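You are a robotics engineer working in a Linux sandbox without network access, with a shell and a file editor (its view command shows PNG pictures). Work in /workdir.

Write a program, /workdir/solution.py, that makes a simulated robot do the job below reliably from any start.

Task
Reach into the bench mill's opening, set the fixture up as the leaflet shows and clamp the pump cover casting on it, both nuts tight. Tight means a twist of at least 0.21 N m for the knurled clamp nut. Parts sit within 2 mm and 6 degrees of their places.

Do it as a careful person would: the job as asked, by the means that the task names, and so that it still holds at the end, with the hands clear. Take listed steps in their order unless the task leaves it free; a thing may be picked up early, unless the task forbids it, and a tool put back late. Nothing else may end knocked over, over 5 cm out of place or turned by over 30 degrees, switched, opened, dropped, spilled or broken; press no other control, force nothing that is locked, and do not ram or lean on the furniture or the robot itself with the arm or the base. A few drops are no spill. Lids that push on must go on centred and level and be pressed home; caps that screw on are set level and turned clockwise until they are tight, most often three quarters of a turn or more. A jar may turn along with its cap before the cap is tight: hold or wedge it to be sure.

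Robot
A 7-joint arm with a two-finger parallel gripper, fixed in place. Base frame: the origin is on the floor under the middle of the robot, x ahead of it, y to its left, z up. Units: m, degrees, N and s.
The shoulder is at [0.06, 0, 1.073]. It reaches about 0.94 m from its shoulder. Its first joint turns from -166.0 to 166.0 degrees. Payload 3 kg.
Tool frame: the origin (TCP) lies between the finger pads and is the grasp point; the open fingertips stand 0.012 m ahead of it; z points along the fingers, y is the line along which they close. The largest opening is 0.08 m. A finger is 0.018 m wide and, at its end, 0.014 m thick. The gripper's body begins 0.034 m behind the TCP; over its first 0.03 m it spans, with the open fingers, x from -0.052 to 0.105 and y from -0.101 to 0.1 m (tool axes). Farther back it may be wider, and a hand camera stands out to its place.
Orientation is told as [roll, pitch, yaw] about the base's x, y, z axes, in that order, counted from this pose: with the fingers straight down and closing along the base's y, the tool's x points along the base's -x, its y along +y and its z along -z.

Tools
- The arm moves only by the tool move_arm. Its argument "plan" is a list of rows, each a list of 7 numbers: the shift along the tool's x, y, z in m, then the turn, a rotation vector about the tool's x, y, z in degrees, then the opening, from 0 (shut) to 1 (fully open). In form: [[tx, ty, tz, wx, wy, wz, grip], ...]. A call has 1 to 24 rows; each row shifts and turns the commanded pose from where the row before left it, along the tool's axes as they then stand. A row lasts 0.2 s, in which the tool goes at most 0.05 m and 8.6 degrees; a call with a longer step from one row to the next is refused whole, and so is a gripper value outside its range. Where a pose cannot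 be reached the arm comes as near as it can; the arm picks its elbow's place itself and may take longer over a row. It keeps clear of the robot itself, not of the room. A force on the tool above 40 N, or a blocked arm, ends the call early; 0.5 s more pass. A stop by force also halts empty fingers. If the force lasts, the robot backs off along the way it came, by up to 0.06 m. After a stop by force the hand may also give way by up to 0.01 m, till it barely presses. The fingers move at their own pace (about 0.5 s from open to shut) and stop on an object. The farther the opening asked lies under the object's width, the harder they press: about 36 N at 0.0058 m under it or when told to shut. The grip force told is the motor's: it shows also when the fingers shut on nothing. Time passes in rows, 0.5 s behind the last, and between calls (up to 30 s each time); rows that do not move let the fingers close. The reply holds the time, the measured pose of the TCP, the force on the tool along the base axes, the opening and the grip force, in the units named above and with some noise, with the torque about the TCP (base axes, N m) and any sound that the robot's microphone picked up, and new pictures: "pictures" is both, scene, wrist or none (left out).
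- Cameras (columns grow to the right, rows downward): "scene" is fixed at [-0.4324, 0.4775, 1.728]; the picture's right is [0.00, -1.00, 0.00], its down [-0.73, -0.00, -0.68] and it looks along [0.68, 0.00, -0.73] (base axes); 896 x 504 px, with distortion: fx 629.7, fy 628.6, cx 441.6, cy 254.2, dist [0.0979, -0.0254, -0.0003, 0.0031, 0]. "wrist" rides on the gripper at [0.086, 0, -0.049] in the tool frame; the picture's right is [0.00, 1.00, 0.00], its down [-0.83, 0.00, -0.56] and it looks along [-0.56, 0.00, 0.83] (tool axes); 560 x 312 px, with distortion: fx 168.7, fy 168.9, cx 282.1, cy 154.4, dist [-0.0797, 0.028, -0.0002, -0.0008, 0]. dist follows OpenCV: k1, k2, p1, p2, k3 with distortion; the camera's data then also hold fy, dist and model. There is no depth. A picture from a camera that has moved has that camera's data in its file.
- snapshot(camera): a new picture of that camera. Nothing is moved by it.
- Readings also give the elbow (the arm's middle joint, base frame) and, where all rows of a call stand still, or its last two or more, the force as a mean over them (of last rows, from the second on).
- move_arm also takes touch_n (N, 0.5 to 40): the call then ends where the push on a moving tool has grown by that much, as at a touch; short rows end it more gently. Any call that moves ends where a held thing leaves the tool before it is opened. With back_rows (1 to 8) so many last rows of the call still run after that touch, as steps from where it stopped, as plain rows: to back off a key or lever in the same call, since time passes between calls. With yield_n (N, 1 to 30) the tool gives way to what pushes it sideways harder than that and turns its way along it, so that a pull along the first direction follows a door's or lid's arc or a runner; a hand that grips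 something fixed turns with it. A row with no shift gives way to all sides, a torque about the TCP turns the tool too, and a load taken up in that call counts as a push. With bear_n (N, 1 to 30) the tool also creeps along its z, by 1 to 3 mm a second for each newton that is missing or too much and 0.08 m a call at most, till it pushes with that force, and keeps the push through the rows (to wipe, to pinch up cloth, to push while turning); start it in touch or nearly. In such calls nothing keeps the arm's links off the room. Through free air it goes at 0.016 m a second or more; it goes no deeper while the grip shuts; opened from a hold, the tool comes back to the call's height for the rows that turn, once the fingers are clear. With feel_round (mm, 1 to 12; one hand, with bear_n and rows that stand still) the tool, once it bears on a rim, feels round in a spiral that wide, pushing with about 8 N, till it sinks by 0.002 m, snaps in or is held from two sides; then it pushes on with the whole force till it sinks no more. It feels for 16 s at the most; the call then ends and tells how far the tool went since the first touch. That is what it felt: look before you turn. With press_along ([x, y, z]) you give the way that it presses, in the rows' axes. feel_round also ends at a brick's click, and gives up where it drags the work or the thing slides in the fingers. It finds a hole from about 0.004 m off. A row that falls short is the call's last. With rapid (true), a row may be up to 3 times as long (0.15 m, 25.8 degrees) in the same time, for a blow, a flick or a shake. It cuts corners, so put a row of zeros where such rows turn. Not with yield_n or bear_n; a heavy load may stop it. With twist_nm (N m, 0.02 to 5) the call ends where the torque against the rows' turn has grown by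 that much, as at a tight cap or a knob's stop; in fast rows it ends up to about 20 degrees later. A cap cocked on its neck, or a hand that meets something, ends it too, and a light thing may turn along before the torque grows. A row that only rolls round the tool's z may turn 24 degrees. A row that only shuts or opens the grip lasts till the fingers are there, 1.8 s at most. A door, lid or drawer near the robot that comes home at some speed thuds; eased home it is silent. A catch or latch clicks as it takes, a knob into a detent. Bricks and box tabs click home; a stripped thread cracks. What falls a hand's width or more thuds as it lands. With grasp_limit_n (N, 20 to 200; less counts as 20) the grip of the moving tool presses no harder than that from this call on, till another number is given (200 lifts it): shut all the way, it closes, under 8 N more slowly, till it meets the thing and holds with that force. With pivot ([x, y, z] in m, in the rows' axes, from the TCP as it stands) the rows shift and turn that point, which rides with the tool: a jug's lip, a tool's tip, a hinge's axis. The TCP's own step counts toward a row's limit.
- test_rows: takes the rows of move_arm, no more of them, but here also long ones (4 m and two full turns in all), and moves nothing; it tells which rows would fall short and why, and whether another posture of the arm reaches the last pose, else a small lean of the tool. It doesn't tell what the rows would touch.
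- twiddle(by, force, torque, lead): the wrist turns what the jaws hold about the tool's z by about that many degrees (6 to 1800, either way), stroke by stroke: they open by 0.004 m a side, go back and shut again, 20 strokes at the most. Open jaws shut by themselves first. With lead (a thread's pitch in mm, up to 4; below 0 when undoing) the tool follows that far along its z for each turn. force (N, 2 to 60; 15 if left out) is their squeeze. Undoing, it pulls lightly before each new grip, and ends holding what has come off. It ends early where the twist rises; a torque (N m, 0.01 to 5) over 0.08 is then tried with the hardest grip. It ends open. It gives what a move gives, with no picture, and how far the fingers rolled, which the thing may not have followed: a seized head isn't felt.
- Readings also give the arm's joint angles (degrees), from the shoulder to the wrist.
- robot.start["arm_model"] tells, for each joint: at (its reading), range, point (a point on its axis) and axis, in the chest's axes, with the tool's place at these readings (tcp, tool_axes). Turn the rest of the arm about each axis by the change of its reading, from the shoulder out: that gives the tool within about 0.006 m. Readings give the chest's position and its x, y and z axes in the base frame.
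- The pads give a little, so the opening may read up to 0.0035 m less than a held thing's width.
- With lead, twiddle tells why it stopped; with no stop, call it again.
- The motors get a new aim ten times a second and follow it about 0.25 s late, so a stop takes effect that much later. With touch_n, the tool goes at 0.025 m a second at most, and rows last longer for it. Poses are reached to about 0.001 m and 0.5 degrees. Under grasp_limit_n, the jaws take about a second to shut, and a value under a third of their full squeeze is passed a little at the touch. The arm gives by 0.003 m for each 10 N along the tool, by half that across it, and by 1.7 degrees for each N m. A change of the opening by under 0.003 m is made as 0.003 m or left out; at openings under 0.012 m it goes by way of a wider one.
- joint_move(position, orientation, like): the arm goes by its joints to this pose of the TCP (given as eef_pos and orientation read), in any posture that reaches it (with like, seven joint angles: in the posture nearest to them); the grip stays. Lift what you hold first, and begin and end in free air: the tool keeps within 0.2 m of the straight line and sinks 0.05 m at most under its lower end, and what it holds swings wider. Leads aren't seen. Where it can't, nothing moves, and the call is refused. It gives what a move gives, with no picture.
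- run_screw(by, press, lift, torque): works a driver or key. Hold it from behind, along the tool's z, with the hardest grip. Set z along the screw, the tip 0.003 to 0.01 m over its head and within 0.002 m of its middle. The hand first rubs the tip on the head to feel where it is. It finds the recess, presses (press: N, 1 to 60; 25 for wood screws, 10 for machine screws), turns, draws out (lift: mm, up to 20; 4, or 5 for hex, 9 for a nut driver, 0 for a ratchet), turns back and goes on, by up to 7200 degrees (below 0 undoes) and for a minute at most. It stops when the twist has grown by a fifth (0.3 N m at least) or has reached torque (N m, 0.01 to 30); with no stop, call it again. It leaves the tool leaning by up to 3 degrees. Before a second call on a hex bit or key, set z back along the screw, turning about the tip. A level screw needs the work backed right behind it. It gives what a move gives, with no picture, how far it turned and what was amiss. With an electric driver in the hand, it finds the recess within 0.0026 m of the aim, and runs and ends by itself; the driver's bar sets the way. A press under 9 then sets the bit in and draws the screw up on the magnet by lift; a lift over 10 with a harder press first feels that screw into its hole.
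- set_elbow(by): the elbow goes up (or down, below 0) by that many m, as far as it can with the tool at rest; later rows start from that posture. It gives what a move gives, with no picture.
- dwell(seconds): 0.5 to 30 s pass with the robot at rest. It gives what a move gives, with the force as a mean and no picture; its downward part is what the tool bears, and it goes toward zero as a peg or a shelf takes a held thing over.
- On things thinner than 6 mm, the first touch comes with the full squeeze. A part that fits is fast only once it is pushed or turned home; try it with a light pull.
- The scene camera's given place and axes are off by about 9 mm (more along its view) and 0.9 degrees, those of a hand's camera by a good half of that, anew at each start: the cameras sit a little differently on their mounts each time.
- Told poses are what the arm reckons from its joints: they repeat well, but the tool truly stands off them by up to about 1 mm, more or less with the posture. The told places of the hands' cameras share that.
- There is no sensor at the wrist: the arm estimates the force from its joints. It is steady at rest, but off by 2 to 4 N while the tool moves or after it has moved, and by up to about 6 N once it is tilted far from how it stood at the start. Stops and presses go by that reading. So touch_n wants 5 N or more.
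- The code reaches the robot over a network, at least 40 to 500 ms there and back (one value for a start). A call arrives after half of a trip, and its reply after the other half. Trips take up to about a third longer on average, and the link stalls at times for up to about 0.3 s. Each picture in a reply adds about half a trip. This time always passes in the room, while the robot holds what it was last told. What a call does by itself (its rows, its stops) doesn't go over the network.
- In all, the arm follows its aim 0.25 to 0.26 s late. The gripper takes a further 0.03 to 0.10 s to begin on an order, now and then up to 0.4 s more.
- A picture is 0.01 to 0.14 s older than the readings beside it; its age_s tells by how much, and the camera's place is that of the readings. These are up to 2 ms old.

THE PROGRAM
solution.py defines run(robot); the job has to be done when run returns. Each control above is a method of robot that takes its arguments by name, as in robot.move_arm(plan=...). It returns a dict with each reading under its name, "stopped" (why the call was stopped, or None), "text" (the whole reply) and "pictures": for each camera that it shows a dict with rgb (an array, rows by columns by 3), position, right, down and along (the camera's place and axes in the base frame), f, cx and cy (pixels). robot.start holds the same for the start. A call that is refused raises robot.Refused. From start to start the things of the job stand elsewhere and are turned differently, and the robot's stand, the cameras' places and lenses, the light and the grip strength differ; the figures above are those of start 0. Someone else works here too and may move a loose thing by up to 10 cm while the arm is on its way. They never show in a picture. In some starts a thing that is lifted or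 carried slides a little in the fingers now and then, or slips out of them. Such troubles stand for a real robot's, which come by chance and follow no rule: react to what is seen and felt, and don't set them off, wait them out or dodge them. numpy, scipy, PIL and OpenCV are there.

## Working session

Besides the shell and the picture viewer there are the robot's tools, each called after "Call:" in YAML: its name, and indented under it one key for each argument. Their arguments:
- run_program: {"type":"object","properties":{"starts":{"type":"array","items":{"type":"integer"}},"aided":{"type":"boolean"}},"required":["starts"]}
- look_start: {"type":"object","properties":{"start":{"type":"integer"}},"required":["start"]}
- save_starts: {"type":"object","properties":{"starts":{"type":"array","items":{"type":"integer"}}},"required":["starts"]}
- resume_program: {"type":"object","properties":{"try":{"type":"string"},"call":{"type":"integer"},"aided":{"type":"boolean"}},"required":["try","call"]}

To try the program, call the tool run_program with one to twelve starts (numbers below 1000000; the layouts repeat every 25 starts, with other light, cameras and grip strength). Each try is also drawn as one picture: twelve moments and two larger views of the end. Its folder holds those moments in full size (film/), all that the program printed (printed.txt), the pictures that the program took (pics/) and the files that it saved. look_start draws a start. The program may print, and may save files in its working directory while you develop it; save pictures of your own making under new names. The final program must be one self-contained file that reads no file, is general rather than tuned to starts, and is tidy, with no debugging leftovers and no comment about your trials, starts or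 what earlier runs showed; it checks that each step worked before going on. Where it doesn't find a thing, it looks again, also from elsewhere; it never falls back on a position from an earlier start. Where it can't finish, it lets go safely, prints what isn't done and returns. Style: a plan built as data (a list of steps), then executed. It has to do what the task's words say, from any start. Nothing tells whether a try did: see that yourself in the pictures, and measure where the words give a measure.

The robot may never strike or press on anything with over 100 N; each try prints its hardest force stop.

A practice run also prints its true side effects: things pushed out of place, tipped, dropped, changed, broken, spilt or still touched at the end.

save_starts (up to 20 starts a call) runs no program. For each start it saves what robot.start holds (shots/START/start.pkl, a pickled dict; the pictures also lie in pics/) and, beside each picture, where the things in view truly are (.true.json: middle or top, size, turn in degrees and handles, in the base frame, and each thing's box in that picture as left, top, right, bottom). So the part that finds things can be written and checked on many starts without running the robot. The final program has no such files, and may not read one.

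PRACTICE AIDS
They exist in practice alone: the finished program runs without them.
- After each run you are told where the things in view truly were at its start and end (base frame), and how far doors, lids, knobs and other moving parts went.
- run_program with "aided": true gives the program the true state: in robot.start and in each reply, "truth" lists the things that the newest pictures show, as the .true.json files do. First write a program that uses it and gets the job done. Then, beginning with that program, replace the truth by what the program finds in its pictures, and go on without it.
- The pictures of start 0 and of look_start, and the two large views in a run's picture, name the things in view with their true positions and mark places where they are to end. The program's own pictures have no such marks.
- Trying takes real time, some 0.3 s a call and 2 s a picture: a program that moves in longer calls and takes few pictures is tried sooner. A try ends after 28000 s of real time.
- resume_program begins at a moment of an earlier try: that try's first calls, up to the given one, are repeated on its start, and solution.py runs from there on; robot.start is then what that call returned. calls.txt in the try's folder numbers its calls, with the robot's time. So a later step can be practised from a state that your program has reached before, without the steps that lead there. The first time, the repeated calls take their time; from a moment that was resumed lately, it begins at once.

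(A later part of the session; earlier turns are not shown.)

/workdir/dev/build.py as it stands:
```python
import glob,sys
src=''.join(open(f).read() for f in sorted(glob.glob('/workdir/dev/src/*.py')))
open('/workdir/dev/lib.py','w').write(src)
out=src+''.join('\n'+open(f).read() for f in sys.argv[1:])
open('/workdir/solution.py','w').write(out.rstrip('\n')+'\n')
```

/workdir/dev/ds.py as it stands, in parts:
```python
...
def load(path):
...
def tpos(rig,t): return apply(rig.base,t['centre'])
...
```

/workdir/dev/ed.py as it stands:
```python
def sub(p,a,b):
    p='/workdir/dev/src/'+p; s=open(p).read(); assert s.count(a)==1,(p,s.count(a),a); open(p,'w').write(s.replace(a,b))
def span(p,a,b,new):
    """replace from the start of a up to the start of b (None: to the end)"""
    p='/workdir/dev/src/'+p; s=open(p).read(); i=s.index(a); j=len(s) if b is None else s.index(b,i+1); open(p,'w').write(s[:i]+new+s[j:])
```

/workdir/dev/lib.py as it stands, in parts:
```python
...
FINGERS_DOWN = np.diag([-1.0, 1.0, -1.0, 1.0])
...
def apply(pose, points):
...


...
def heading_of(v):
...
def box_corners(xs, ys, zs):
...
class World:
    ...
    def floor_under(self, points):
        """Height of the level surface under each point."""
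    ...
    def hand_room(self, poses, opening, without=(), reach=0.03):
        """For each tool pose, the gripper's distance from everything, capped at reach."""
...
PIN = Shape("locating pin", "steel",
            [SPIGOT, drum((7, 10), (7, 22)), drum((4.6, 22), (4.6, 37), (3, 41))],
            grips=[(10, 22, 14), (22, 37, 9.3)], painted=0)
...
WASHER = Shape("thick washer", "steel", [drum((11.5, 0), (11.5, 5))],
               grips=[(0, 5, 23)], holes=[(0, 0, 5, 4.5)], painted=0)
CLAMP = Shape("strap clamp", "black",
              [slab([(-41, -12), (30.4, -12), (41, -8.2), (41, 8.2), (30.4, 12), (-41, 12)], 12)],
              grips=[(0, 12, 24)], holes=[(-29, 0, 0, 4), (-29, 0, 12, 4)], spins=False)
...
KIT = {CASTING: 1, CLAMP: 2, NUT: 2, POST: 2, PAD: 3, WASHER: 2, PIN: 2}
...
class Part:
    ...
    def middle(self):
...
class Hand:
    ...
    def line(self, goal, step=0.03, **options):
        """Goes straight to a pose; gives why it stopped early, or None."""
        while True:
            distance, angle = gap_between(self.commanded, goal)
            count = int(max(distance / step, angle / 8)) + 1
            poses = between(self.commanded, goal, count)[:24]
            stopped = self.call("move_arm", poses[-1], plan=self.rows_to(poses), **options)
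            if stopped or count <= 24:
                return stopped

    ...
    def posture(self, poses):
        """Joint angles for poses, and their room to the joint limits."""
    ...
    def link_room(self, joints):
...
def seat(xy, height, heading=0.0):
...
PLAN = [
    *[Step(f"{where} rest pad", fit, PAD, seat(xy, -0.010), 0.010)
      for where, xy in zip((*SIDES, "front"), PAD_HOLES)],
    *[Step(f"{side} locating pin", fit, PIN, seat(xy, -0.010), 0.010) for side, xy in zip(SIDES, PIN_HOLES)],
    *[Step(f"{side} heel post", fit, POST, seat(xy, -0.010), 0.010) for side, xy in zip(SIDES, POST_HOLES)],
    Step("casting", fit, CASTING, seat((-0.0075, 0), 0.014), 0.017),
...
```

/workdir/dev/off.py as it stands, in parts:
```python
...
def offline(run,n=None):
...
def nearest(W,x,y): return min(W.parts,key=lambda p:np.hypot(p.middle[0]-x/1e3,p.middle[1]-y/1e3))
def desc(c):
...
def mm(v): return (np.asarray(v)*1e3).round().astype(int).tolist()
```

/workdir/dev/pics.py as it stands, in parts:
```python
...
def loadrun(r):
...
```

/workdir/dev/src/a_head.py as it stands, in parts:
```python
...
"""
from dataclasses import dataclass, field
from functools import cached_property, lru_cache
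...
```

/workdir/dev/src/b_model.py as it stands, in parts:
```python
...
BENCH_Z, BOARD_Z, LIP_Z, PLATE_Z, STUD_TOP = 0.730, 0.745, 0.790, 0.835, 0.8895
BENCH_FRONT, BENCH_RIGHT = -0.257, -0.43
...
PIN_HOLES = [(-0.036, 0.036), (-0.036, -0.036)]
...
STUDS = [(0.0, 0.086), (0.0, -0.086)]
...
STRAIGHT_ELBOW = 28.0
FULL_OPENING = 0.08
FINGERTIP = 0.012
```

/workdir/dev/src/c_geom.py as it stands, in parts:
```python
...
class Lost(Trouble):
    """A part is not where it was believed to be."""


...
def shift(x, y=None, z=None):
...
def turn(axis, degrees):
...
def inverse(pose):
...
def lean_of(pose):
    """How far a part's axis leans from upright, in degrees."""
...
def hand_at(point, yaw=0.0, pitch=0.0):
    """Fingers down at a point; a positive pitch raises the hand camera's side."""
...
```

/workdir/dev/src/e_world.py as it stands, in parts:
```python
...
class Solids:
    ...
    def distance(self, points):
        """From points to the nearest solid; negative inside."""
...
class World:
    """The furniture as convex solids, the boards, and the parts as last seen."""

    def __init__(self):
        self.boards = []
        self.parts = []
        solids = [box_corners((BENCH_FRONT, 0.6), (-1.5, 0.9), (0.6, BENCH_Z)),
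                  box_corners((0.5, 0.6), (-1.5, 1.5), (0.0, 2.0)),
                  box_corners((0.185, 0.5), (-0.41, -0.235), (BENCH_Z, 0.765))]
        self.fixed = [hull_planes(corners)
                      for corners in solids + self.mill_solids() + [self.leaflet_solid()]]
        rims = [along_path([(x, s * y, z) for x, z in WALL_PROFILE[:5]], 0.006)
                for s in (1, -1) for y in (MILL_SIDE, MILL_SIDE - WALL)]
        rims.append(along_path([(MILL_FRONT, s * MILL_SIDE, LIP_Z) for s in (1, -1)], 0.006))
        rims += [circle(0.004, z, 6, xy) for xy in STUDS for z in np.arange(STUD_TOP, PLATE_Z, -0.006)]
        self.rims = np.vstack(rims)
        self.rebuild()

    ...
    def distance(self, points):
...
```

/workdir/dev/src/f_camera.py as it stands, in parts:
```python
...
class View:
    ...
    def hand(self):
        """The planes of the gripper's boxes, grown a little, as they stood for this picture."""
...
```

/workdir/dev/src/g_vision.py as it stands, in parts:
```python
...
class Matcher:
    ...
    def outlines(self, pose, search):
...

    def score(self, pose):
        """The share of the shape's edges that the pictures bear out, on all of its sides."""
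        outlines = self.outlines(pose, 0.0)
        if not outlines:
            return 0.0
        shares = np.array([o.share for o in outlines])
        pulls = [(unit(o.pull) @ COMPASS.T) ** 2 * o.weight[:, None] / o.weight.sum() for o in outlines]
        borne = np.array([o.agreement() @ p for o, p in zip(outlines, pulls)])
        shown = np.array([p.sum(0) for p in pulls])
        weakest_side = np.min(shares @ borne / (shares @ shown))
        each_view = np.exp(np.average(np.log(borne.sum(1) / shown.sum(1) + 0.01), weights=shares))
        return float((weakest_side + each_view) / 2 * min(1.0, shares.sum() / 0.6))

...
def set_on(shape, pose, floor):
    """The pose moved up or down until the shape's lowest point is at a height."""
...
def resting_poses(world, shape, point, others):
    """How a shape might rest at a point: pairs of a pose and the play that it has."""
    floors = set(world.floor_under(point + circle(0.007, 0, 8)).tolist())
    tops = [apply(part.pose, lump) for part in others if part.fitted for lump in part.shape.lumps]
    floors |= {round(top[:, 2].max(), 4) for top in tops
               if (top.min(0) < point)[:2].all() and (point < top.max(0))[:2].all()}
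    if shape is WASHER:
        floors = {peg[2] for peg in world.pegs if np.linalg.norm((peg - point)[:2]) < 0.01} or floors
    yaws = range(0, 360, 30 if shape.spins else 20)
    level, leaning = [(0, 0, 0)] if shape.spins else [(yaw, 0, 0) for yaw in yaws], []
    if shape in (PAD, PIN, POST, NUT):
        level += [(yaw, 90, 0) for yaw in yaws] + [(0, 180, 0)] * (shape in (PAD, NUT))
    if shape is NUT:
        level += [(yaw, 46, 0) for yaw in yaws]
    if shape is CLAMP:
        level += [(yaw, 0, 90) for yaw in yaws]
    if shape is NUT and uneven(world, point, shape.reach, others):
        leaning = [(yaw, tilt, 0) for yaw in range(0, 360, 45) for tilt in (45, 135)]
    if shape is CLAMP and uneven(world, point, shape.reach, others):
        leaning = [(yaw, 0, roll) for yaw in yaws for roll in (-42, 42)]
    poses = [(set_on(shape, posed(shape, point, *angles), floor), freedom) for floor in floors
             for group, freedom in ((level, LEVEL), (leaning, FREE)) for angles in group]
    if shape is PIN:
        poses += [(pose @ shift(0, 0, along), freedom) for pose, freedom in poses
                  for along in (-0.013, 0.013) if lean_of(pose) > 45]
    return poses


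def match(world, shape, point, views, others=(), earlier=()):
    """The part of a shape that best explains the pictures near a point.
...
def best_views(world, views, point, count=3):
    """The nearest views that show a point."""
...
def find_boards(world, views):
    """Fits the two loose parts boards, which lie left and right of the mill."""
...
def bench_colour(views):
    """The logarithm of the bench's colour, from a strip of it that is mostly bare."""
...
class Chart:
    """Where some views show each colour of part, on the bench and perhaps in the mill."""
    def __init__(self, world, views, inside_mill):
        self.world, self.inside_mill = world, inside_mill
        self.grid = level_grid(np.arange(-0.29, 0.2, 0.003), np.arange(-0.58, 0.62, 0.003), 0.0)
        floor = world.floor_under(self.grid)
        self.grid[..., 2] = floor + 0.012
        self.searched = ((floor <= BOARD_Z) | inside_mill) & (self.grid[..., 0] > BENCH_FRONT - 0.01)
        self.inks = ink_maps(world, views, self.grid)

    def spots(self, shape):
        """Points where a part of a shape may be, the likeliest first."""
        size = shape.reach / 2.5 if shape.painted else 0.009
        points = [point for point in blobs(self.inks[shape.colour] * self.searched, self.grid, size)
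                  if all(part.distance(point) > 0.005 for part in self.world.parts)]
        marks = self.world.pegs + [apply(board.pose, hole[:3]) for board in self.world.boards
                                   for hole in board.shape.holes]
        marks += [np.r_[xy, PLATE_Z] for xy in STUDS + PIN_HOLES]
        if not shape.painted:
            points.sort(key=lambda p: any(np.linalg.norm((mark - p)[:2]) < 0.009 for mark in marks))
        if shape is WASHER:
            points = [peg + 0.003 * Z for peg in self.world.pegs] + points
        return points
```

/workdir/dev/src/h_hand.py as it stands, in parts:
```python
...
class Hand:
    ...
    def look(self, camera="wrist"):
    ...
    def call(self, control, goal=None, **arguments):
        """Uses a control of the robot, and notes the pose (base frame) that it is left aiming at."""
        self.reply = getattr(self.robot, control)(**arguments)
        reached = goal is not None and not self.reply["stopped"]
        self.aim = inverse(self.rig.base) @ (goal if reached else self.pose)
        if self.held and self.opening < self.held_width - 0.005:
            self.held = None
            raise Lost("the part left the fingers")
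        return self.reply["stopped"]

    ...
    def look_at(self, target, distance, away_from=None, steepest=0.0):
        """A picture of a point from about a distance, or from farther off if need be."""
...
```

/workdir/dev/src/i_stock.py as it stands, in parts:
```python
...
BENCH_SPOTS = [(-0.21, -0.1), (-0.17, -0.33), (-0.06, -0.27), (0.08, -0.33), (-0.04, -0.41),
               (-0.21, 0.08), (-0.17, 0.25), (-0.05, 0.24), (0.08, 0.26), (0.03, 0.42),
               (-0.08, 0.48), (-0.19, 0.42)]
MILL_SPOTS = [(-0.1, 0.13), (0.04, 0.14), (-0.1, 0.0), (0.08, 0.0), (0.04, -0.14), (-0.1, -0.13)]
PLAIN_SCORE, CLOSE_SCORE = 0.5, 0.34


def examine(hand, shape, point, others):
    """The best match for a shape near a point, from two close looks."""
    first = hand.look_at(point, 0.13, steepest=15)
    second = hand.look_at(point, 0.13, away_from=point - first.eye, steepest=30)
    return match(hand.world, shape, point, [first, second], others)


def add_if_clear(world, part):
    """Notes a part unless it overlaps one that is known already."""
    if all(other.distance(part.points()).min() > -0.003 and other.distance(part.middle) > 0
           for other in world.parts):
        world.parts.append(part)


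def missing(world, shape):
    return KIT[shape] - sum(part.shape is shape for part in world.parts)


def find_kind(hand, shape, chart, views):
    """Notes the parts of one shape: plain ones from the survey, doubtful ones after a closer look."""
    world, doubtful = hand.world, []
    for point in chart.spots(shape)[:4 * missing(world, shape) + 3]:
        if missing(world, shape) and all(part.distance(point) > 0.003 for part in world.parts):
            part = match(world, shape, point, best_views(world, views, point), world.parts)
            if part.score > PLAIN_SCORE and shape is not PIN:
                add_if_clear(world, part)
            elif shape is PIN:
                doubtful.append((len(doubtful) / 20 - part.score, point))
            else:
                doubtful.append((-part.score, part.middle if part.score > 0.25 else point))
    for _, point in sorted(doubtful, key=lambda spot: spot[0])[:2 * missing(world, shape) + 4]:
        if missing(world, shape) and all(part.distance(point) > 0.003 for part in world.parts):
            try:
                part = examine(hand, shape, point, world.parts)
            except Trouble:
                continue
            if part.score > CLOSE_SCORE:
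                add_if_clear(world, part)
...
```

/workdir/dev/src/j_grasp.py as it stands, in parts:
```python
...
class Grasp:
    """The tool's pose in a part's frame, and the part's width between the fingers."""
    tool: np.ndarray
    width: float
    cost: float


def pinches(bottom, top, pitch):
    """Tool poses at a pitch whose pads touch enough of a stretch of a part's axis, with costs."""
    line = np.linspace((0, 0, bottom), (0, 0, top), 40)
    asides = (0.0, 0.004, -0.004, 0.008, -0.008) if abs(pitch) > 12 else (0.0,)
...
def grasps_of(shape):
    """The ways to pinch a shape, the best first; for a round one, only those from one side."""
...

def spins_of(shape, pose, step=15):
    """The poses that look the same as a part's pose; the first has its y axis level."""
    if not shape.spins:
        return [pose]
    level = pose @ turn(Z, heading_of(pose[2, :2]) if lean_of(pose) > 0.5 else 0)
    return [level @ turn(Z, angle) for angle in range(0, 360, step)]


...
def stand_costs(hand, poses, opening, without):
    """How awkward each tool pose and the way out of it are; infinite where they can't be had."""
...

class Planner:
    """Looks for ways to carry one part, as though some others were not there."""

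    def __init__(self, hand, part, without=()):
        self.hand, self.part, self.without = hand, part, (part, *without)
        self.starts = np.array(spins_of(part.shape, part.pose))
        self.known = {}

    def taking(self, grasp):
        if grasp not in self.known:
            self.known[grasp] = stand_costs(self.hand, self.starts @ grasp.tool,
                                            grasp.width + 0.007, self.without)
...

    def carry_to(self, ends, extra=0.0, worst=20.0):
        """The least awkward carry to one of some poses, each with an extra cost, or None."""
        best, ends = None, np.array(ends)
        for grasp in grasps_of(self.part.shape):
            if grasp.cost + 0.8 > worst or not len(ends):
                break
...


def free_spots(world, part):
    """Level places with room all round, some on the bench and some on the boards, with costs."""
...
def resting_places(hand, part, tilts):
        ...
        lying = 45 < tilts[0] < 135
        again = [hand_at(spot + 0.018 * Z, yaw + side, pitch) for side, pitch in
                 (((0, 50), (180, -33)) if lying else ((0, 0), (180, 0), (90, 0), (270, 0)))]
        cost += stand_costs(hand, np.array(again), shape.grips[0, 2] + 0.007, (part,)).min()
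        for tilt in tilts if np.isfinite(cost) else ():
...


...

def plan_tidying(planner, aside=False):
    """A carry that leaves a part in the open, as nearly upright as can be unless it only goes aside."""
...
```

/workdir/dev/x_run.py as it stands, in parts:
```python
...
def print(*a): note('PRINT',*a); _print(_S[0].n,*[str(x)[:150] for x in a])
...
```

View /workdir/v/a.png

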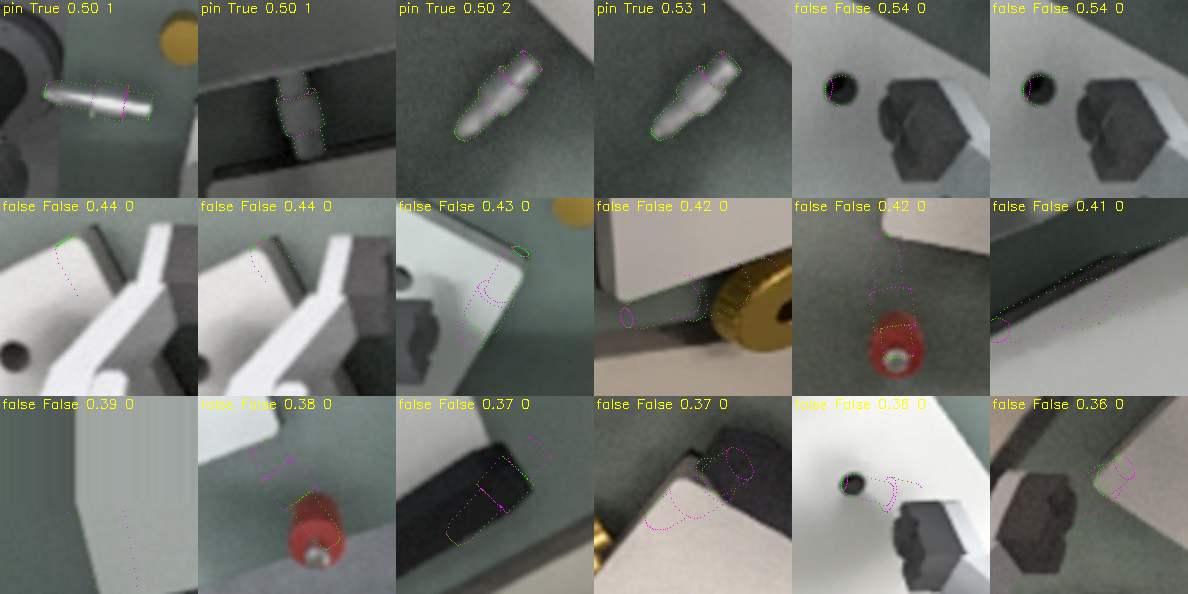

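```bash
cd /workdir/dev; cat > t_end.py <<'E'
from off import *
import sys
for run in [r.split('/')[-1] for a in sys.argv[1:] for r in sorted(glob.glob(f'/workdir/runs/{a}*'))]:
    rig,V,D=loadrun(run); last={}
    for n in sorted(V):
        for t in V[n].truth or []:
            p=tpos(rig,t)
            if t['name'] in SH and p[2]>0.83 and abs(p[1])<0.14:
                k=min((s for s in PLAN if s.shape.name==t['name'] and s.action is fit),key=lambda s:np.linalg.norm(s.seat[:2,3]-p[:2]))
                c=apply(k.seat,(k.shape.corners.min(0)+k.shape.corners.max(0))/2)
                if np.linalg.norm(p-c)<0.01: last[k.name]=(p-c,(t['yaw']+heading_of(rig.base[:,0])-heading_of(k.seat[:,0])+45)%90-45,k.shape)
    print(run,' '.join(f"{k.split()[-1][:4]}({d[0]*1e3:.1f},{d[1]*1e3:.1f}{'' if s.spins else ',%.0f'%a})" for k,(d,a,s) in last.items()))
E
python t_end.py 014 015; cat ../shots/0/pics/000_scene.true.json | python -c "
import json,sys
d=json.load(sys.stdin); print(d.keys()); print([k for k in d if k!='things'] and {k:str(d[k])[:600] for k in d if k!='things'})"
```

```text
014_start100 pad(-1.7,-0.4) pad(-1.9,-0.2) pad(-2.0,-0.2) pin(-1.1,0.5) pin(-1.9,-0.3)
014_start103 pad(0.1,0.6) pad(-0.2,0.7) pad(-0.3,0.8) pin(0.0,0.8)
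014_start106 pad(0.1,-0.4) pad(-0.5,0.5) pad(-0.1,-0.4) pin(-0.6,-1.0) pin(0.1,-0.4) post(-0.6,0.3)
014_start107 pad(-0.6,0.6) pad(-0.3,0.6)
014_start108 pad(0.7,-0.8) pad(-0.2,0.1)
014_start111 pad(0.4,-1.5) pad(0.6,-1.4) pad(1.0,-0.8) pin(1.1,-0.7) pin(1.2,-0.9) post(0.3,-1.5) post(0.7,-1.4) cast(1.0,-0.6,0) clam(0.4,-0.3,0) clam(-0.1,-1.9,0) wash(1.1,-1.9) wash(0.6,-0.3) stud(0.4,-1.2) stud(0.6,-1.7)
015_start100 pad(-1.6,-0.4) pad(-2.0,-0.3) pad(-2.1,-0.2) pin(-3.2,-1.6) pin(-2.7,-1.0) post(-1.4,-0.4) post(-1.4,0.4) cast(-2.7,-0.9,1)
015_start101 pad(0.4,-0.4) pad(-0.3,-0.9) pad(-0.5,-1.0) pin(-0.3,-0.9) pin(-0.4,-1.0) post(-0.3,-1.0) post(-0.3,-1.0) cast(-0.5,-0.9,-0)
015_start103 pad(0.1,0.7) pad(-0.1,0.9) pad(-0.2,0.9) pin(0.0,0.9)
015_start106 pad(-0.6,0.2) pad(-0.6,-1.0) pad(-0.1,-0.4) pin(-0.7,0.4) pin(-0.6,0.2) post(0.1,-0.4) post(-1.3,-0.3) cast(-0.1,-0.3,0) clam(0.1,0.8,0) clam(-1.3,-1.6,0) wash(-0.6,-0.8) wash(0.1,0.8) stud(0.1,-0.1) stud(-0.6,0.1)
015_start107 pad(-0.5,0.6) pad(-0.3,0.6)
015_start108 pad(-0.1,-0.1) pad(-0.3,0.1) pad(0.3,-0.6) pin(1.2,0.1) pin(0.4,0.7) post(-0.0,-0.0) post(0.3,-0.6) cast(1.7,0.8,-0) clam(-0.1,1.2,-0)
dict_keys(['time_s', 'things'])
{'time_s': '0.0'}
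```

View /workdir/runs/015_start106/film.png

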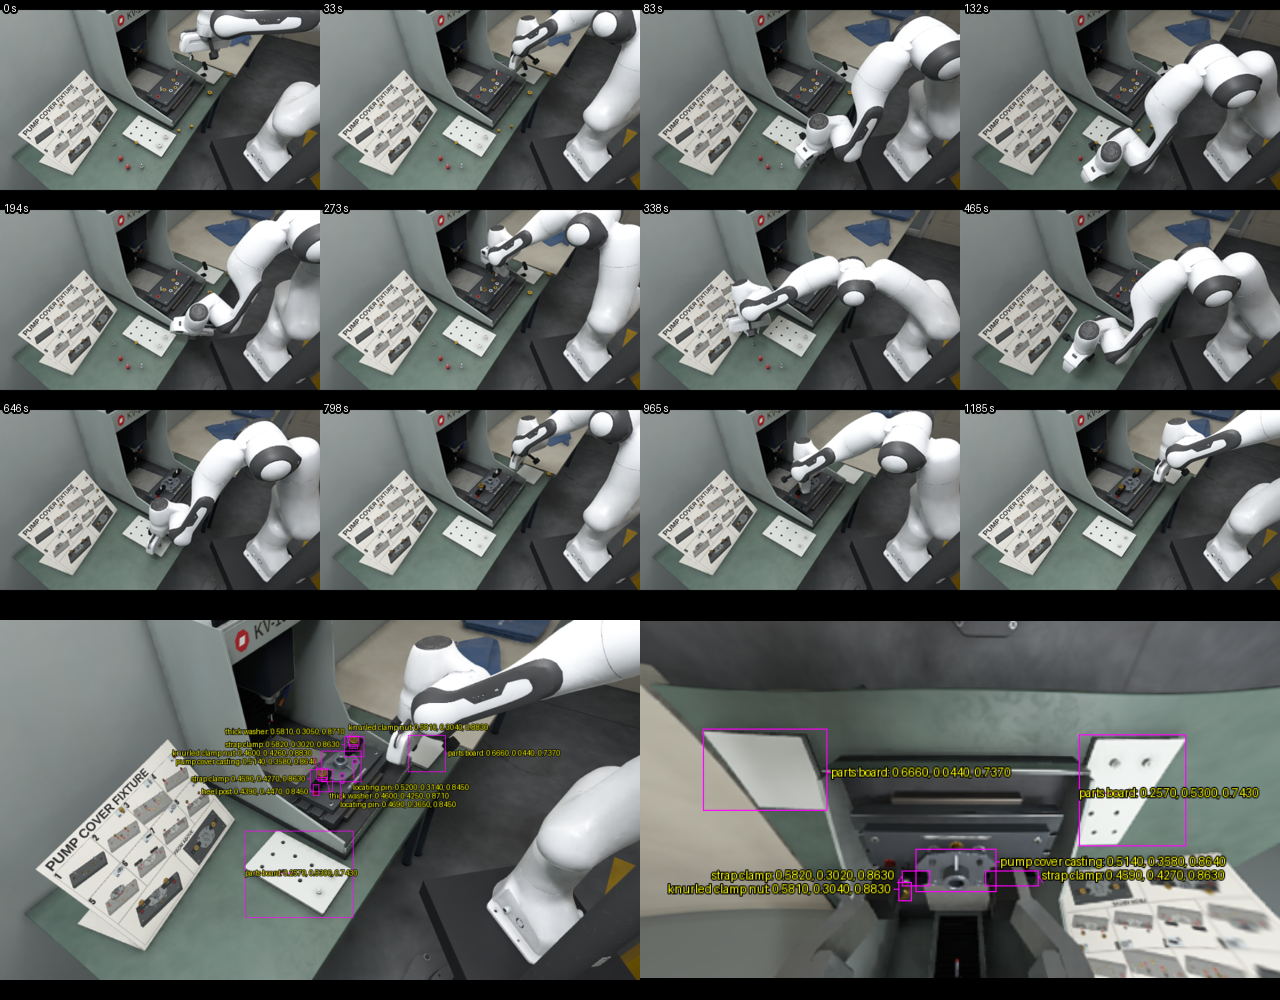

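```bash
cd /workdir/dev; for r in 015_start106 014_start111 015_start108; do awk '/# hold strap/{f=1} f{print} /# seat strap/{f=0}' ../runs/$r/calls.log | sed -E "s/STOP stopped in row/STOP/; s/move_arm //; s/'//g; s/ t=[0-9]+//; s/ M=\[[^]]*\]//; s/press_along: 3/pa/; s/press_along: \[[^]]*\]/pa/; s/, /,/g; s/; the comm.*//" | grep -v snap | cut -c1-190; done
```

```text
   # hold strap clamp 0.2 0.25 -0.44 0.55
   # truehold [-0.06,0.0,0.17] tilt 0 believed 0.15 
339 {plan: 1,touch_n: 8} p=[0.1,87.1,916.7] o=[0.1,0.0,-90.4] F=[0.1,-1.7,-1.5] gap=23.9 
340 {plan: 24,touch_n: 6} p=[0.2,86.9,871.4] o=[0.1,0.0,-90.4] F=[-0.7,-0.8,0.0] gap=23.9 STOP 24: the force on the tool changed by as much as was asked
341 {plan: 1} p=[0.2,86.9,871.4] o=[0.1,0.0,-90.4] F=[-0.9,-0.6,0.8] gap=35.9 
342 {plan: 5} p=[-0.2,86.9,916.0] o=[0.1,0.0,-90.4] F=[-0.5,-0.8,-1.8] gap=35.9 
   # seat strap clamp 0.42 0.99 0.19
   # hold strap clamp 0.26 0.34 5.45 7.66
   # truehold [0.3,0.87,1.55] tilt 1 believed 0.05 
363 {plan: 1,touch_n: 8} p=[-0.1,-87.2,916.7] o=[-0.1,0.0,90.2] F=[-1.0,-1.8,-2.3] gap=23.9 
364 {plan: 24,touch_n: 6} p=[0.2,-87.1,873.6] o=[-0.1,0.1,90.1] F=[-0.6,-0.5,-0.7] gap=23.9 STOP 24: the force on the tool changed by as much as was asked
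365 {plan: 2,bear_n: 10,feel_round: 3,pa} p=[-1.3,-87.4,873.8] o=[-0.6,0.2,89.3] F=[3.3,-1.7,-4.1] gap=23.9 STOP 2: it sank and bears again,or is held from two sides
      mean force: [-0.15,-1.01,3.96] | the tool went since the first touch: [-0.0009,-0.0012,0.0001] | stopped in row 2: it sank and bears again,or is held from two sides
366 {plan: 1} p=[-1.4,-87.4,873.8] o=[-0.6,0.2,89.3] F=[0.8,-1.3,-2.5] gap=35.9 
367 {plan: 5} p=[-2.1,-87.2,918.7] o=[-0.6,0.2,89.3] F=[0.0,-1.3,-2.3] gap=35.9 
   # seat strap clamp 0.48 0.94 0.41
   # hold strap clamp 0.56 0.58 [-0.35,-0.0,0.24] -0.23
384 {plan: 1,touch_n: 8} p=[-0.1,86.4,916.7] o=[-0.1,0.1,90.0] F=[0.6,0.8,0.8] gap=23.8 
385 {plan: 24,touch_n: 6} p=[0.1,86.2,871.5] o=[-0.1,0.1,90.0] F=[0.6,0.4,-0.7] gap=23.8 
386 {plan: 1} p=[0.2,86.2,871.5] o=[-0.1,0.1,90.0] F=[0.7,0.6,0.6] gap=36.0 
387 {plan: 5} p=[-0.3,86.2,916.5] o=[-0.1,0.1,90.0] F=[1.1,1.0,0.5] gap=36.0 
   # seat strap clamp 0.53 1.56 0.06
   # hold strap clamp 0.37 0.51 [1.13,-0.0,9.37] 11.01
408 {plan: 1,touch_n: 8} p=[0.3,-107.6,920.4] o=[-0.0,-20.0,90.1] F=[-0.2,0.4,0.1] gap=23.8 
409 {plan: 24,touch_n: 6} p=[0.1,-108.5,875.5] o=[0.0,-20.2,90.1] F=[0.5,0.9,3.6] gap=23.8 
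410 {plan: 1} p=[0.0,-108.6,874.3] o=[0.0,-20.2,90.1] F=[-0.1,0.5,1.9] gap=36.0 
411 {plan: 5} p=[-0.2,-108.1,919.0] o=[0.0,-20.2,90.0] F=[0.4,0.7,-0.4] gap=36.0 
   # seat strap clamp 0.51 0.61 0.2
   # hold strap clamp 0.12 0.22 0.44 -10.96
   # truehold [-0.47,-0.04,-0.34] tilt 1 believed 0.3 
277 {plan: 1,touch_n: 8} p=[0.0,86.1,915.2] o=[0.2,0.1,89.7] F=[-0.1,0.7,-2.3] gap=24.0 
278 {plan: 24,touch_n: 6} p=[0.4,86.0,870.9] o=[0.1,0.1,89.7] F=[0.1,0.6,1.0] gap=24.0 
279 {plan: 1} p=[0.1,86.1,869.8] o=[0.1,0.1,90.2] F=[0.6,0.3,2.0] gap=36.0 
280 {plan: 5} p=[-0.1,86.2,915.2] o=[0.1,0.1,90.2] F=[0.6,-0.1,-1.4] gap=36.0 
   # seat strap clamp 0.66 1.46 0.04
```

View /workdir/start0/pics/000_wrist.png

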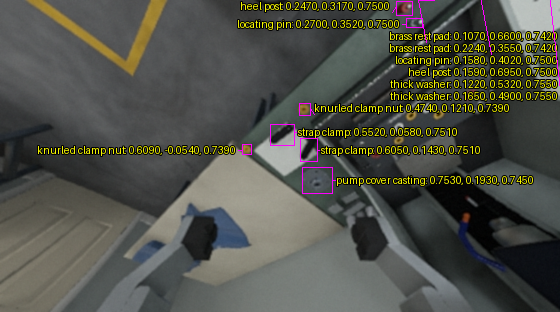

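```bash
cd /workdir/dev; python - <<'E'
from ed import *
# ---- exceptions
sub('c_geom.py','''    """A part is not where it was believed to be."""
''','''    """A part is not where it was believed to be, or has not been found at all."""

    def __init__(self, message, part=None):
        super().__init__(message)
        self.part = part
''')
sub('h_hand.py','''        if self.held and self.opening < self.held_width - 0.005:
            self.held = None
            raise Lost("the part left the fingers")
''','''        if self.held and self.opening < SHUT:
            part, self.held = self.held, None
            raise Lost(f"the {part.shape.name} left the fingers", part)
''')
sub('b_model.py','FULL_OPENING = 0.08\n','FULL_OPENING, SHUT = 0.08, 0.003\n')
sub('e_world.py','''        self.parts = []
''','''        self.parts = []
        self.mirages = []
''')
sub('e_world.py','''    """The furniture as convex solids, the boards, and the parts as last seen."""''','''    """The furniture as convex solids, the boards, and the parts as last seen.

    Mirages are matches of parts that turned out not to be there when the fingers closed.
    """''')
sub('g_vision.py','''    def score(self, pose):''','''    def share(self, pose):
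        """How much of the shape is in plain view, summed over the views."""
        return sum(outline.share for outline in self.outlines(pose, 0.0))

    def score(self, pose):''')
span('g_vision.py','        marks = self.world.pegs + [apply','        if shape is WASHER:\n            points','''        marks = self.world.pegs + [np.r_[xy, PLATE_Z] for xy in STUDS + PIN_HOLES]
        for board in self.world.boards:
            marks += [*apply(board.pose, board.shape.holes[:, :3]), *apply(board.pose, board.shape.corners)]
        if not shape.painted:
            points.sort(key=lambda p: any(np.linalg.norm((mark - p)[:2]) < 0.011 for mark in marks))
''')
sub('g_vision.py','''        self.searched = ((floor <= BOARD_Z) | inside_mill) & (self.grid[..., 0] > BENCH_FRONT - 0.01)
''','''        self.searched = (((floor <= BOARD_Z) | inside_mill) & (self.grid[..., 0] > BENCH_FRONT - 0.003)
                         & (world.distance(self.grid + 0.006 * Z) > 0.002))
''')
span('i_stock.py','PLAIN_SCORE, CLOSE_SCORE',None,'''PLAIN_SCORE, CLOSE_SCORE = 0.5, 0.34


def examine(hand, shape, point, others, earlier=()):
    """The best match for a shape near a point, from two close looks."""
    first = hand.look_at(point, 0.13, steepest=15)
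    second = hand.look_at(point, 0.13, away_from=point - first.eye, steepest=30)
    return match(hand.world, shape, point, [first, second], others, earlier)


def missing(world, shape):
    return KIT[shape] - sum(part.shape is shape for part in world.parts)


def add_if_clear(world, part):
    """Notes a part, if one like it is missing and its place is not taken."""
    taken = any(other.distance(part.points()).min() < -0.003 or other.distance(part.middle) < 0
                for other in world.parts + [m for m in world.mirages if m.shape is part.shape])
    if missing(world, part.shape) and not taken:
        world.parts.append(part)


def find_kind(hand, shape, chart, views):
    """Notes the parts of one shape: plain ones from the survey, doubtful ones after a closer look."""
    def worth_a_look(point):
        return missing(world, shape) and all(part.distance(point) > 0.003 for part in world.parts)

    world, doubtful, examined = hand.world, [], []
    for rank, point in enumerate(chart.spots(shape)[:4 * missing(world, shape) + 4]):
        if worth_a_look(point):
            part = match(world, shape, point, best_views(world, views, point), world.parts)
            if part.score > PLAIN_SCORE and shape is not PIN:
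                add_if_clear(world, part)
            else:
                doubtful.append((rank / 50 - part.score, part.middle if part.score > 0.3 else point))
    for _, point in sorted(doubtful, key=lambda spot: spot[0])[:2 * missing(world, shape) + 3]:
        if worth_a_look(point):
            with suppress(Trouble):
                examined.append(examine(hand, shape, point, world.parts))
                if examined[-1].score > PLAIN_SCORE - 0.05:
                    add_if_clear(world, examined[-1])
    for part in sorted(examined, key=lambda part: -part.score):
        if part.score > CLOSE_SCORE:
            add_if_clear(world, part)


def take_stock(hand):
    """Finds the boards and the parts that are missing, looking again from elsewhere if need be."""
    world = hand.world
    for attempt in range(3):
        spots = [(*xy, BOARD_Z) for xy in BENCH_SPOTS] + [(*xy, 0.81) for xy in MILL_SPOTS] * (attempt > 0)
        aside = apply(turn(Z, 130 * world.surveys), X) * 0.03 * (world.surveys > 0)
        world.surveys += 1
        views = []
        for spot in spots:
            with suppress(Trouble):
                views.append(hand.look_at(spot + aside, 0.21, steepest=8 + 10 * attempt))
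        if hand.rig.bench_colour is None:
            hand.rig.bench_colour = bench_colour(views)
        if attempt == 0 or len(world.boards) < 2:
            find_boards(world, views)
        chart = Chart(world, views, inside_mill=attempt > 0)
        for shape in KIT:
            if missing(world, shape):
                find_kind(hand, shape, chart, views)
        if not any(missing(world, shape) for shape in KIT):
            return


''')
sub('e_world.py','        self.mirages = []\n','        self.mirages = []\n        self.surveys = 0\n')
sub('a_head.py','from dataclasses','from contextlib import suppress\nfrom dataclasses')

# ---- grasps
sub('j_grasp.py','''    """The tool's pose in a part's frame, and the part's width between the fingers."""
    tool: np.ndarray
    width: float
    cost: float
''','''    """The tool's pose in a part's frame, and the part's width between the fingers.

    In a rough grasp the part may turn as the fingers close: it serves only to move the part.
    """
    tool: np.ndarray
    width: float
    cost: float
    rough: bool = False
''')
sub('j_grasp.py','''def spins_of(''','''def rough_grasp(part, tool, points):
    """The grasp that comes of centring a tool pose on a part's points, or None if it would slip."""
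    x, y, z = apply(inverse(tool), points).T

    def span(half_width, depth):
        touched = y[(np.abs(x) < half_width) & (z < depth)]
        return np.array([touched.max(), -touched.min()]) if len(touched) else np.full(2, np.nan)

    sides = span(0.009, FINGERTIP - 0.001)
    slope = (span(0.009, FINGERTIP + 0.003) - sides).max() / 0.004
    skew = (span(0.013, FINGERTIP - 0.001) - sides).max() / 0.004
    if not (slope < 0.55 and skew < 1.5 and 0.008 < sides.sum() < FULL_OPENING - 0.01):
        return None
    bite = FINGERTIP - max(z[(np.abs(x) < 0.009) & (s * y > side - 0.001)].min() for s, side in zip((1, -1), sides))
    centred = inverse(part.pose) @ tool @ shift(0, (sides[0] - sides[1]) / 2, 0)
    return Grasp(centred, sides.sum(), 3 * slope + 3 * skew + 600 * max(0, 0.006 - bite), True)


def rough_grasps(part):
    """The ways to close the fingers on a part as it lies, the best first."""
    shape, grasps = part.shape, []
    points = apply(part.pose, shape.edges[:, 0])
    for along in (0.0, 0.014, -0.014, 0.026, -0.026) if shape is CLAMP else (0.0,):
        anchor = apply(part.pose, shape.middle + along * X)
        for yaw, pitch, roll in product(range(0, 360, 15), (0, 18, -18, 36, -36), (0, 11, -11, 22, -22)):
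            tool = hand_at(anchor, yaw, pitch) @ turn(X, roll)
            for depth in np.arange(0.004, 0.0141, 0.0015):
                grasp = rough_grasp(part, tool @ shift(0, 0, -depth), points)
                if grasp:
                    grasp.cost += 60 * abs(along) + abs(pitch) / 25 + abs(roll) / 20
                    grasps.append(grasp)
    return sorted(grasps, key=lambda grasp: grasp.cost)


def spins_of(''')
span('j_grasp.py','class Planner:','    def taking','''class Planner:
    """Looks for ways to carry one part, as though some others were not there."""

    def __init__(self, hand, part, without=(), rough=False):
        self.hand, self.part, self.without = hand, part, (part, *without)
        self.grasps = rough_grasps(part) if rough else grasps_of(part.shape)
        self.starts = np.array([part.pose] if rough else spins_of(part.shape, part.pose))
        self.known = {}

''')
sub('j_grasp.py','for grasp in grasps_of(self.part.shape):','for grasp in self.grasps:')
sub('j_grasp.py','''        again = [hand_at(spot + 0.018 * Z, yaw + side, pitch) for side, pitch in
                 (((0, 50), (180, -33)) if lying else ((0, 0), (180, 0), (90, 0), (270, 0)))]
''','''        again = [hand_at(spot + 0.018 * Z, yaw + side, pitch) for side, pitch in
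                 (((0, 50), (180, -33)) if lying else product(range(0, 360, 180 if shape is CLAMP else 90), [0]))]
''')
sub('j_grasp.py','''def plan_tidying(planner, aside=False):''','''def open_places(hand, part):
    """Poses in which a part could be left as it lies, or levelled a little, to be taken from any side."""
    shape, poses, costs = part.shape, [], []
    lean = lean_of(part.pose)
    rights = [0] + [by for by in (10, 20, 30, 40) if by < lean + 5 and (lean < 60 or shape is CLAMP)]
    attitude = shift(-part.middle) @ part.pose
    for spot, cost in free_spots(hand.world, part):
        again = np.array([hand_at(spot + 0.018 * Z, yaw) for yaw in range(0, 360, 30)])
        again = stand_costs(hand, again, shape.grips[0, 2] + 0.007, (part,)).reshape(2, -1).min(0)
        for yaw, by in product(range(0, 360, 45), rights):
            pose = shift(spot) @ turn(Z, yaw) @ turn(np.cross(part.pose[:3, 2], Z), by) @ attitude
            poses.append(set_on(shape, pose, spot[2]))
            costs.append(cost + np.minimum(again, 8).mean() + (rights[-1] - by) / (10 if lean < 60 else 1))
    return np.reshape(poses, (-1, 4, 4)), np.array(costs)


def plan_moving(hand, part):
    """A rough carry that leaves a part in the open."""
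    return Planner(hand, part, rough=True).carry_to(*open_places(hand, part), worst=30.0)


def plan_tidying(planner, aside=False):''')
E
python build.py x_log.py x_run.py; cat > t_rough.py <<'E'
from off import *
for run,n,xy in [('015_start103',290,(71,301)),('015_start108',290,(106,-235)),('015_start101',450,(-199,-183)),('015_start101',456,(-216,-353)),('015_start107',185,(-15,218))]:
    h,W,V,D=offline(run,n); p=nearest(W,*xy); t=time.time(); G=rough_grasps(p); t1=time.time()-t
    t=time.time(); c=plan_moving(h,p); print(run,p.shape.name,mm(p.middle),round(lean_of(p.pose)),round(heading_of(p.pose[:,2 if p.shape.spins else 0])),len(G),f'{t1:.1f}s {time.time()-t:.1f}s',desc(c),c and round(c.grasp.width*1e3))
E
python t_rough.py
```

```text
015_start103 locating pin [71, 301, 737] 90 -3 3334 0.3s 2.7s cost 4.8 (grasp 2.5) take ([71, 303, 748], [-11.0, 0.0, 0.0]) leave ([-20, 362, 763], [-11.0, 0.0, 0.0]) lean 90 14
015_start108 strap clamp [106, -235, 736] 0 -162 9738 1.1s 2.9s None None
015_start101 strap clamp [-199, -183, 736] 0 -81 9504 1.1s 4.8s cost 6.6 (grasp 3.6) take ([-197, -211, 746], [-0.0, -18.0, 75.0]) leave ([72, -358, 746], [-0.0, -18.0, 75.0]) lean 0 30
015_start101 strap clamp [-216, -353, 742] 44 -93 7684 1.0s 6.5s cost 10.3 (grasp 5.0) take ([-214, -327, 752], [-11.0, 0.0, 45.0]) leave ([25, -365, 750], [4.0, 13.0, 47.0]) lean 24 44
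015_start107 brass rest pad [-16, 219, 738] 90 -86 3966 0.3s 1.4s cost 5.2 (grasp 2.1) take ([-16, 225, 746], [-0.0, 36.0, 90.0]) leave ([16, 354, 761], [-0.0, 36.0, 135.0]) lean 90 16
```

```bash
cd /workdir/dev; cat > t_rough2.py <<'E'
from off import *
for run,n,xy in [('015_start108',290,(106,-235)),('015_start101',456,(-216,-353))]:
    h,W,V,D=offline(run,n); p=nearest(W,*xy); G=rough_grasps(p); P=np.array([p.pose@g.tool for g in G])
    room=np.array([W.hand_room(q,g.width+0.007,(p,),0.003)[0] for q,g in zip(P,G)])
    print(run,(room>0.0003).sum(),[ (q.shape.name[-5:],mm(q.middle)) for q in W.parts if q is not p and np.linalg.norm(q.middle-p.middle)<0.15])
    ks=np.flatnonzero(room>0.0003)[:8] if (room>0.0003).any() else np.argsort(-room)[:8]
    for k in ks:
        q=P[k]; print('  ',round(G[k].cost,1),round(G[k].width*1e3),mm(q[:3,3]),Rotation.from_matrix((q@FINGERS_DOWN)[:3,:3]).as_euler('xyz',degrees=True).round().tolist(),round(room[k]*1e3,1),stand_costs(h,q[None],G[k].width+0.007,(p,)),h.posture(q)[1].round(),h.link_room(h.posture(q)[0]).round(3))
E
python t_rough2.py
```

```text
015_start108 0 []
   6.5 56 [92, -247, 747] [-0.0, -36.0, 75.0] 0.0 [inf] [42.] [0.007]
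   5.7 49 [87, -251, 745] [-0.0, -36.0, 75.0] -1.2 [inf] [42.] [0.011]
   6.0 58 [93, -246, 745] [-0.0, -36.0, 75.0] -1.2 [inf] [42.] [0.006]
   7.7 58 [93, -245, 744] [-0.0, -36.0, 75.0] -2.4 [inf] [41.] [0.005]
   7.4 49 [87, -250, 744] [-0.0, -36.0, 75.0] -2.4 [inf] [42.] [0.01]
   5.8 38 [81, -250, 745] [-0.0, -36.0, 60.0] -2.8 [inf] [46.] [0.025]
   7.5 38 [82, -248, 748] [0.0, -18.0, 60.0] -2.8 [inf] [48.] [0.029]
   5.9 68 [104, -238, 747] [0.0, -18.0, 75.0] -2.9 [inf] [44.] [0.002]
015_start101 20 [('p nut', [-144, -413, 743]), ('p nut', [-94, -295, 755])]
   5.0 44 [-214, -327, 752] [-11.0, 0.0, 45.0] 0.4 [1.82811241] [32.] [0.06]
   5.0 44 [-214, -327, 752] [11.0, 0.0, -135.0] 0.4 [1.82811241] [32.] [0.06]
   6.3 52 [-218, -367, 752] [-11.0, 0.0, 135.0] 0.5 [inf] [0.] [0.087]
   6.3 52 [-218, -367, 752] [11.0, 0.0, -45.0] 0.5 [1.6924266] [49.] [0.087]
   6.4 34 [-216, -326, 753] [11.0, 0.0, -120.0] 0.6 [1.42254786] [33.] [0.061]
   6.4 34 [-216, -326, 753] [-11.0, 0.0, 60.0] 0.6 [1.42254786] [33.] [0.061]
   6.6 49 [-217, -338, 752] [-11.0, 0.0, 45.0] 0.3 [2.04402666] [33.] [0.062]
   6.6 49 [-217, -338, 752] [11.0, 0.0, -135.0] 0.3 [2.04402666] [33.] [0.062]
```

```bash
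cd /workdir/dev; python - <<'E'
from ed import *
span('j_grasp.py','def rough_grasp(','def spins_of','''def pinched_span(local, half_width=0.009, depth=FINGERTIP - 0.001):
    """How far a part's points (tool frame) that the pads sweep reach toward each finger."""
    y = local[(np.abs(local[:, 0]) < half_width) & (local[:, 2] < depth), 1]
    return np.array([y.max(), -y.min()]) if len(y) else np.zeros(2)


def rough_grasp(world, part, tool, points):
    """The grasp that comes of centring a tool on a part, as low as it may go; None if it would slip."""
    for _ in range(3):
        sides = pinched_span(apply(inverse(tool), points))
        tool = tool @ shift(0, (sides[0] - sides[1]) / 2, 0)
        g = sides.sum() / 2
        tips = apply(tool, box_corners((-0.009, 0.009), (g, g + 0.0185, -g, -g - 0.0185), [FINGERTIP]))
        spare = (tips[:, 2] - world.floor_under(tips)).min() - 0.0006
        tool = shift(0, 0, -min(spare, tool[2, 3] - part.middle[2] - 0.002)) @ tool
    local = apply(inverse(tool), points)
    sides = pinched_span(local)
    slope = (pinched_span(local, depth=FINGERTIP + 0.003) - sides).max() / 0.004
    skew = (pinched_span(local, half_width=0.013) - sides).max() / 0.004
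    if slope > 0.6 or skew > 1.5 or not 0.008 < sides.sum() < FULL_OPENING - 0.01 or np.ptp(sides) > 0.002:
        return None
    shallow = (sides - pinched_span(local, depth=FINGERTIP - 0.005)).max() / 0.004
    return Grasp(inverse(part.pose) @ tool, sides.sum(), 3 * slope + 3 * skew + min(shallow, 2), True)


def rough_grasps(world, part):
    """The ways to close the fingers on a part as it lies, the best first."""
    shape, grasps = part.shape, []
    points = apply(part.pose, shape.edges[:, 0])
    alongs = (0.0, 0.014, -0.014, 0.026, -0.026) if shape is CLAMP else (0.0,)
    for along, yaw, pitch, roll in product(alongs, range(0, 360, 10), (0, 17, -17, 34, -34), (0, 11, -11, 22, -22)):
        anchor = apply(part.pose, shape.middle + along * X) + 0.004 * Z
        grasp = rough_grasp(world, part, hand_at(anchor, yaw, pitch) @ turn(X, roll), points)
        if grasp:
            grasp.cost += 60 * abs(along) + abs(pitch) / 25 + abs(roll) / 20
            grasps.append(grasp)
    return sorted(grasps, key=lambda grasp: grasp.cost)


''')
sub('j_grasp.py','rough_grasps(part) if','rough_grasps(hand.world, part) if')
E
sed -i 's/rough_grasps(p)/rough_grasps(W,p)/' t_rough.py t_rough2.py; python build.py x_log.py x_run.py; python t_rough.py; python t_rough2.py
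```

```text
015_start103 locating pin [71, 301, 737] 90 -3 334 0.4s 2.1s cost 4.2 (grasp 0.9) take ([71, 303, 747], [-11.0, 0.0, 0.0]) leave ([-20, 362, 762], [-11.0, 0.0, 0.0]) lean 90 14
015_start108 strap clamp [106, -235, 736] 0 -162 504 1.7s 2.3s cost 8.8 (grasp 4.9) take ([91, -246, 746], [0.0, -34.0, 70.0]) leave ([54, -341, 746], [0.0, -34.0, 70.0]) lean 0 53
015_start101 strap clamp [-199, -183, 736] 0 -81 1238 1.7s 6.0s cost 6.8 (grasp 3.1) take ([-200, -184, 748], [11.0, 0.0, -70.0]) leave ([69, -330, 748], [11.0, 0.0, -70.0]) lean 0 27
015_start101 strap clamp [-216, -353, 742] 44 -93 132 1.7s 7.9s cost 8.2 (grasp 4.9) take ([-224, -372, 756], [22.0, 0.0, -50.0]) leave ([40, -387, 752], [-10.0, 26.0, 33.0]) lean 4 41
015_start107 brass rest pad [-16, 219, 738] 90 -86 130 0.3s 0.6s None None
015_start108 2 []
   4.9 53 [91, -246, 746] [0.0, -34.0, 70.0] 0.6 [1.59379849] [44.] [0.009]
   5.1 60 [98, -241, 746] [0.0, -34.0, 70.0] 0.6 [2.98747406] [43.] [0.004]
015_start101 83 [('p nut', [-144, -413, 743]), ('p nut', [-94, -295, 755])]
   3.8 22 [-208, -323, 758] [0.0, 0.0, 120.0] 0.6 [1.42283607] [39.] [0.068]
   3.8 22 [-208, -323, 758] [0.0, 0.0, -60.0] 0.6 [1.42283607] [41.] [0.068]
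   4.9 41 [-224, -372, 756] [-22.0, 0.0, 130.0] 0.8 [inf] [-1.] [0.1]
   4.9 41 [-224, -372, 756] [22.0, 0.0, -50.0] 0.8 [1.38483764] [52.] [0.1]
   5.2 9 [-211, -381, 758] [0.0, 0.0, -110.0] 0.6 [1.42283607] [50.] [0.07]
   5.2 9 [-211, -381, 758] [0.0, 0.0, 70.0] 0.6 [1.42283607] [50.] [0.07]
   5.2 10 [-212, -381, 761] [0.0, -34.0, 70.0] 0.6 [1.59379849] [57.] [0.09]
   5.2 10 [-212, -381, 761] [0.0, 34.0, -110.0] 0.6 [1.59379849] [57.] [0.09]
```

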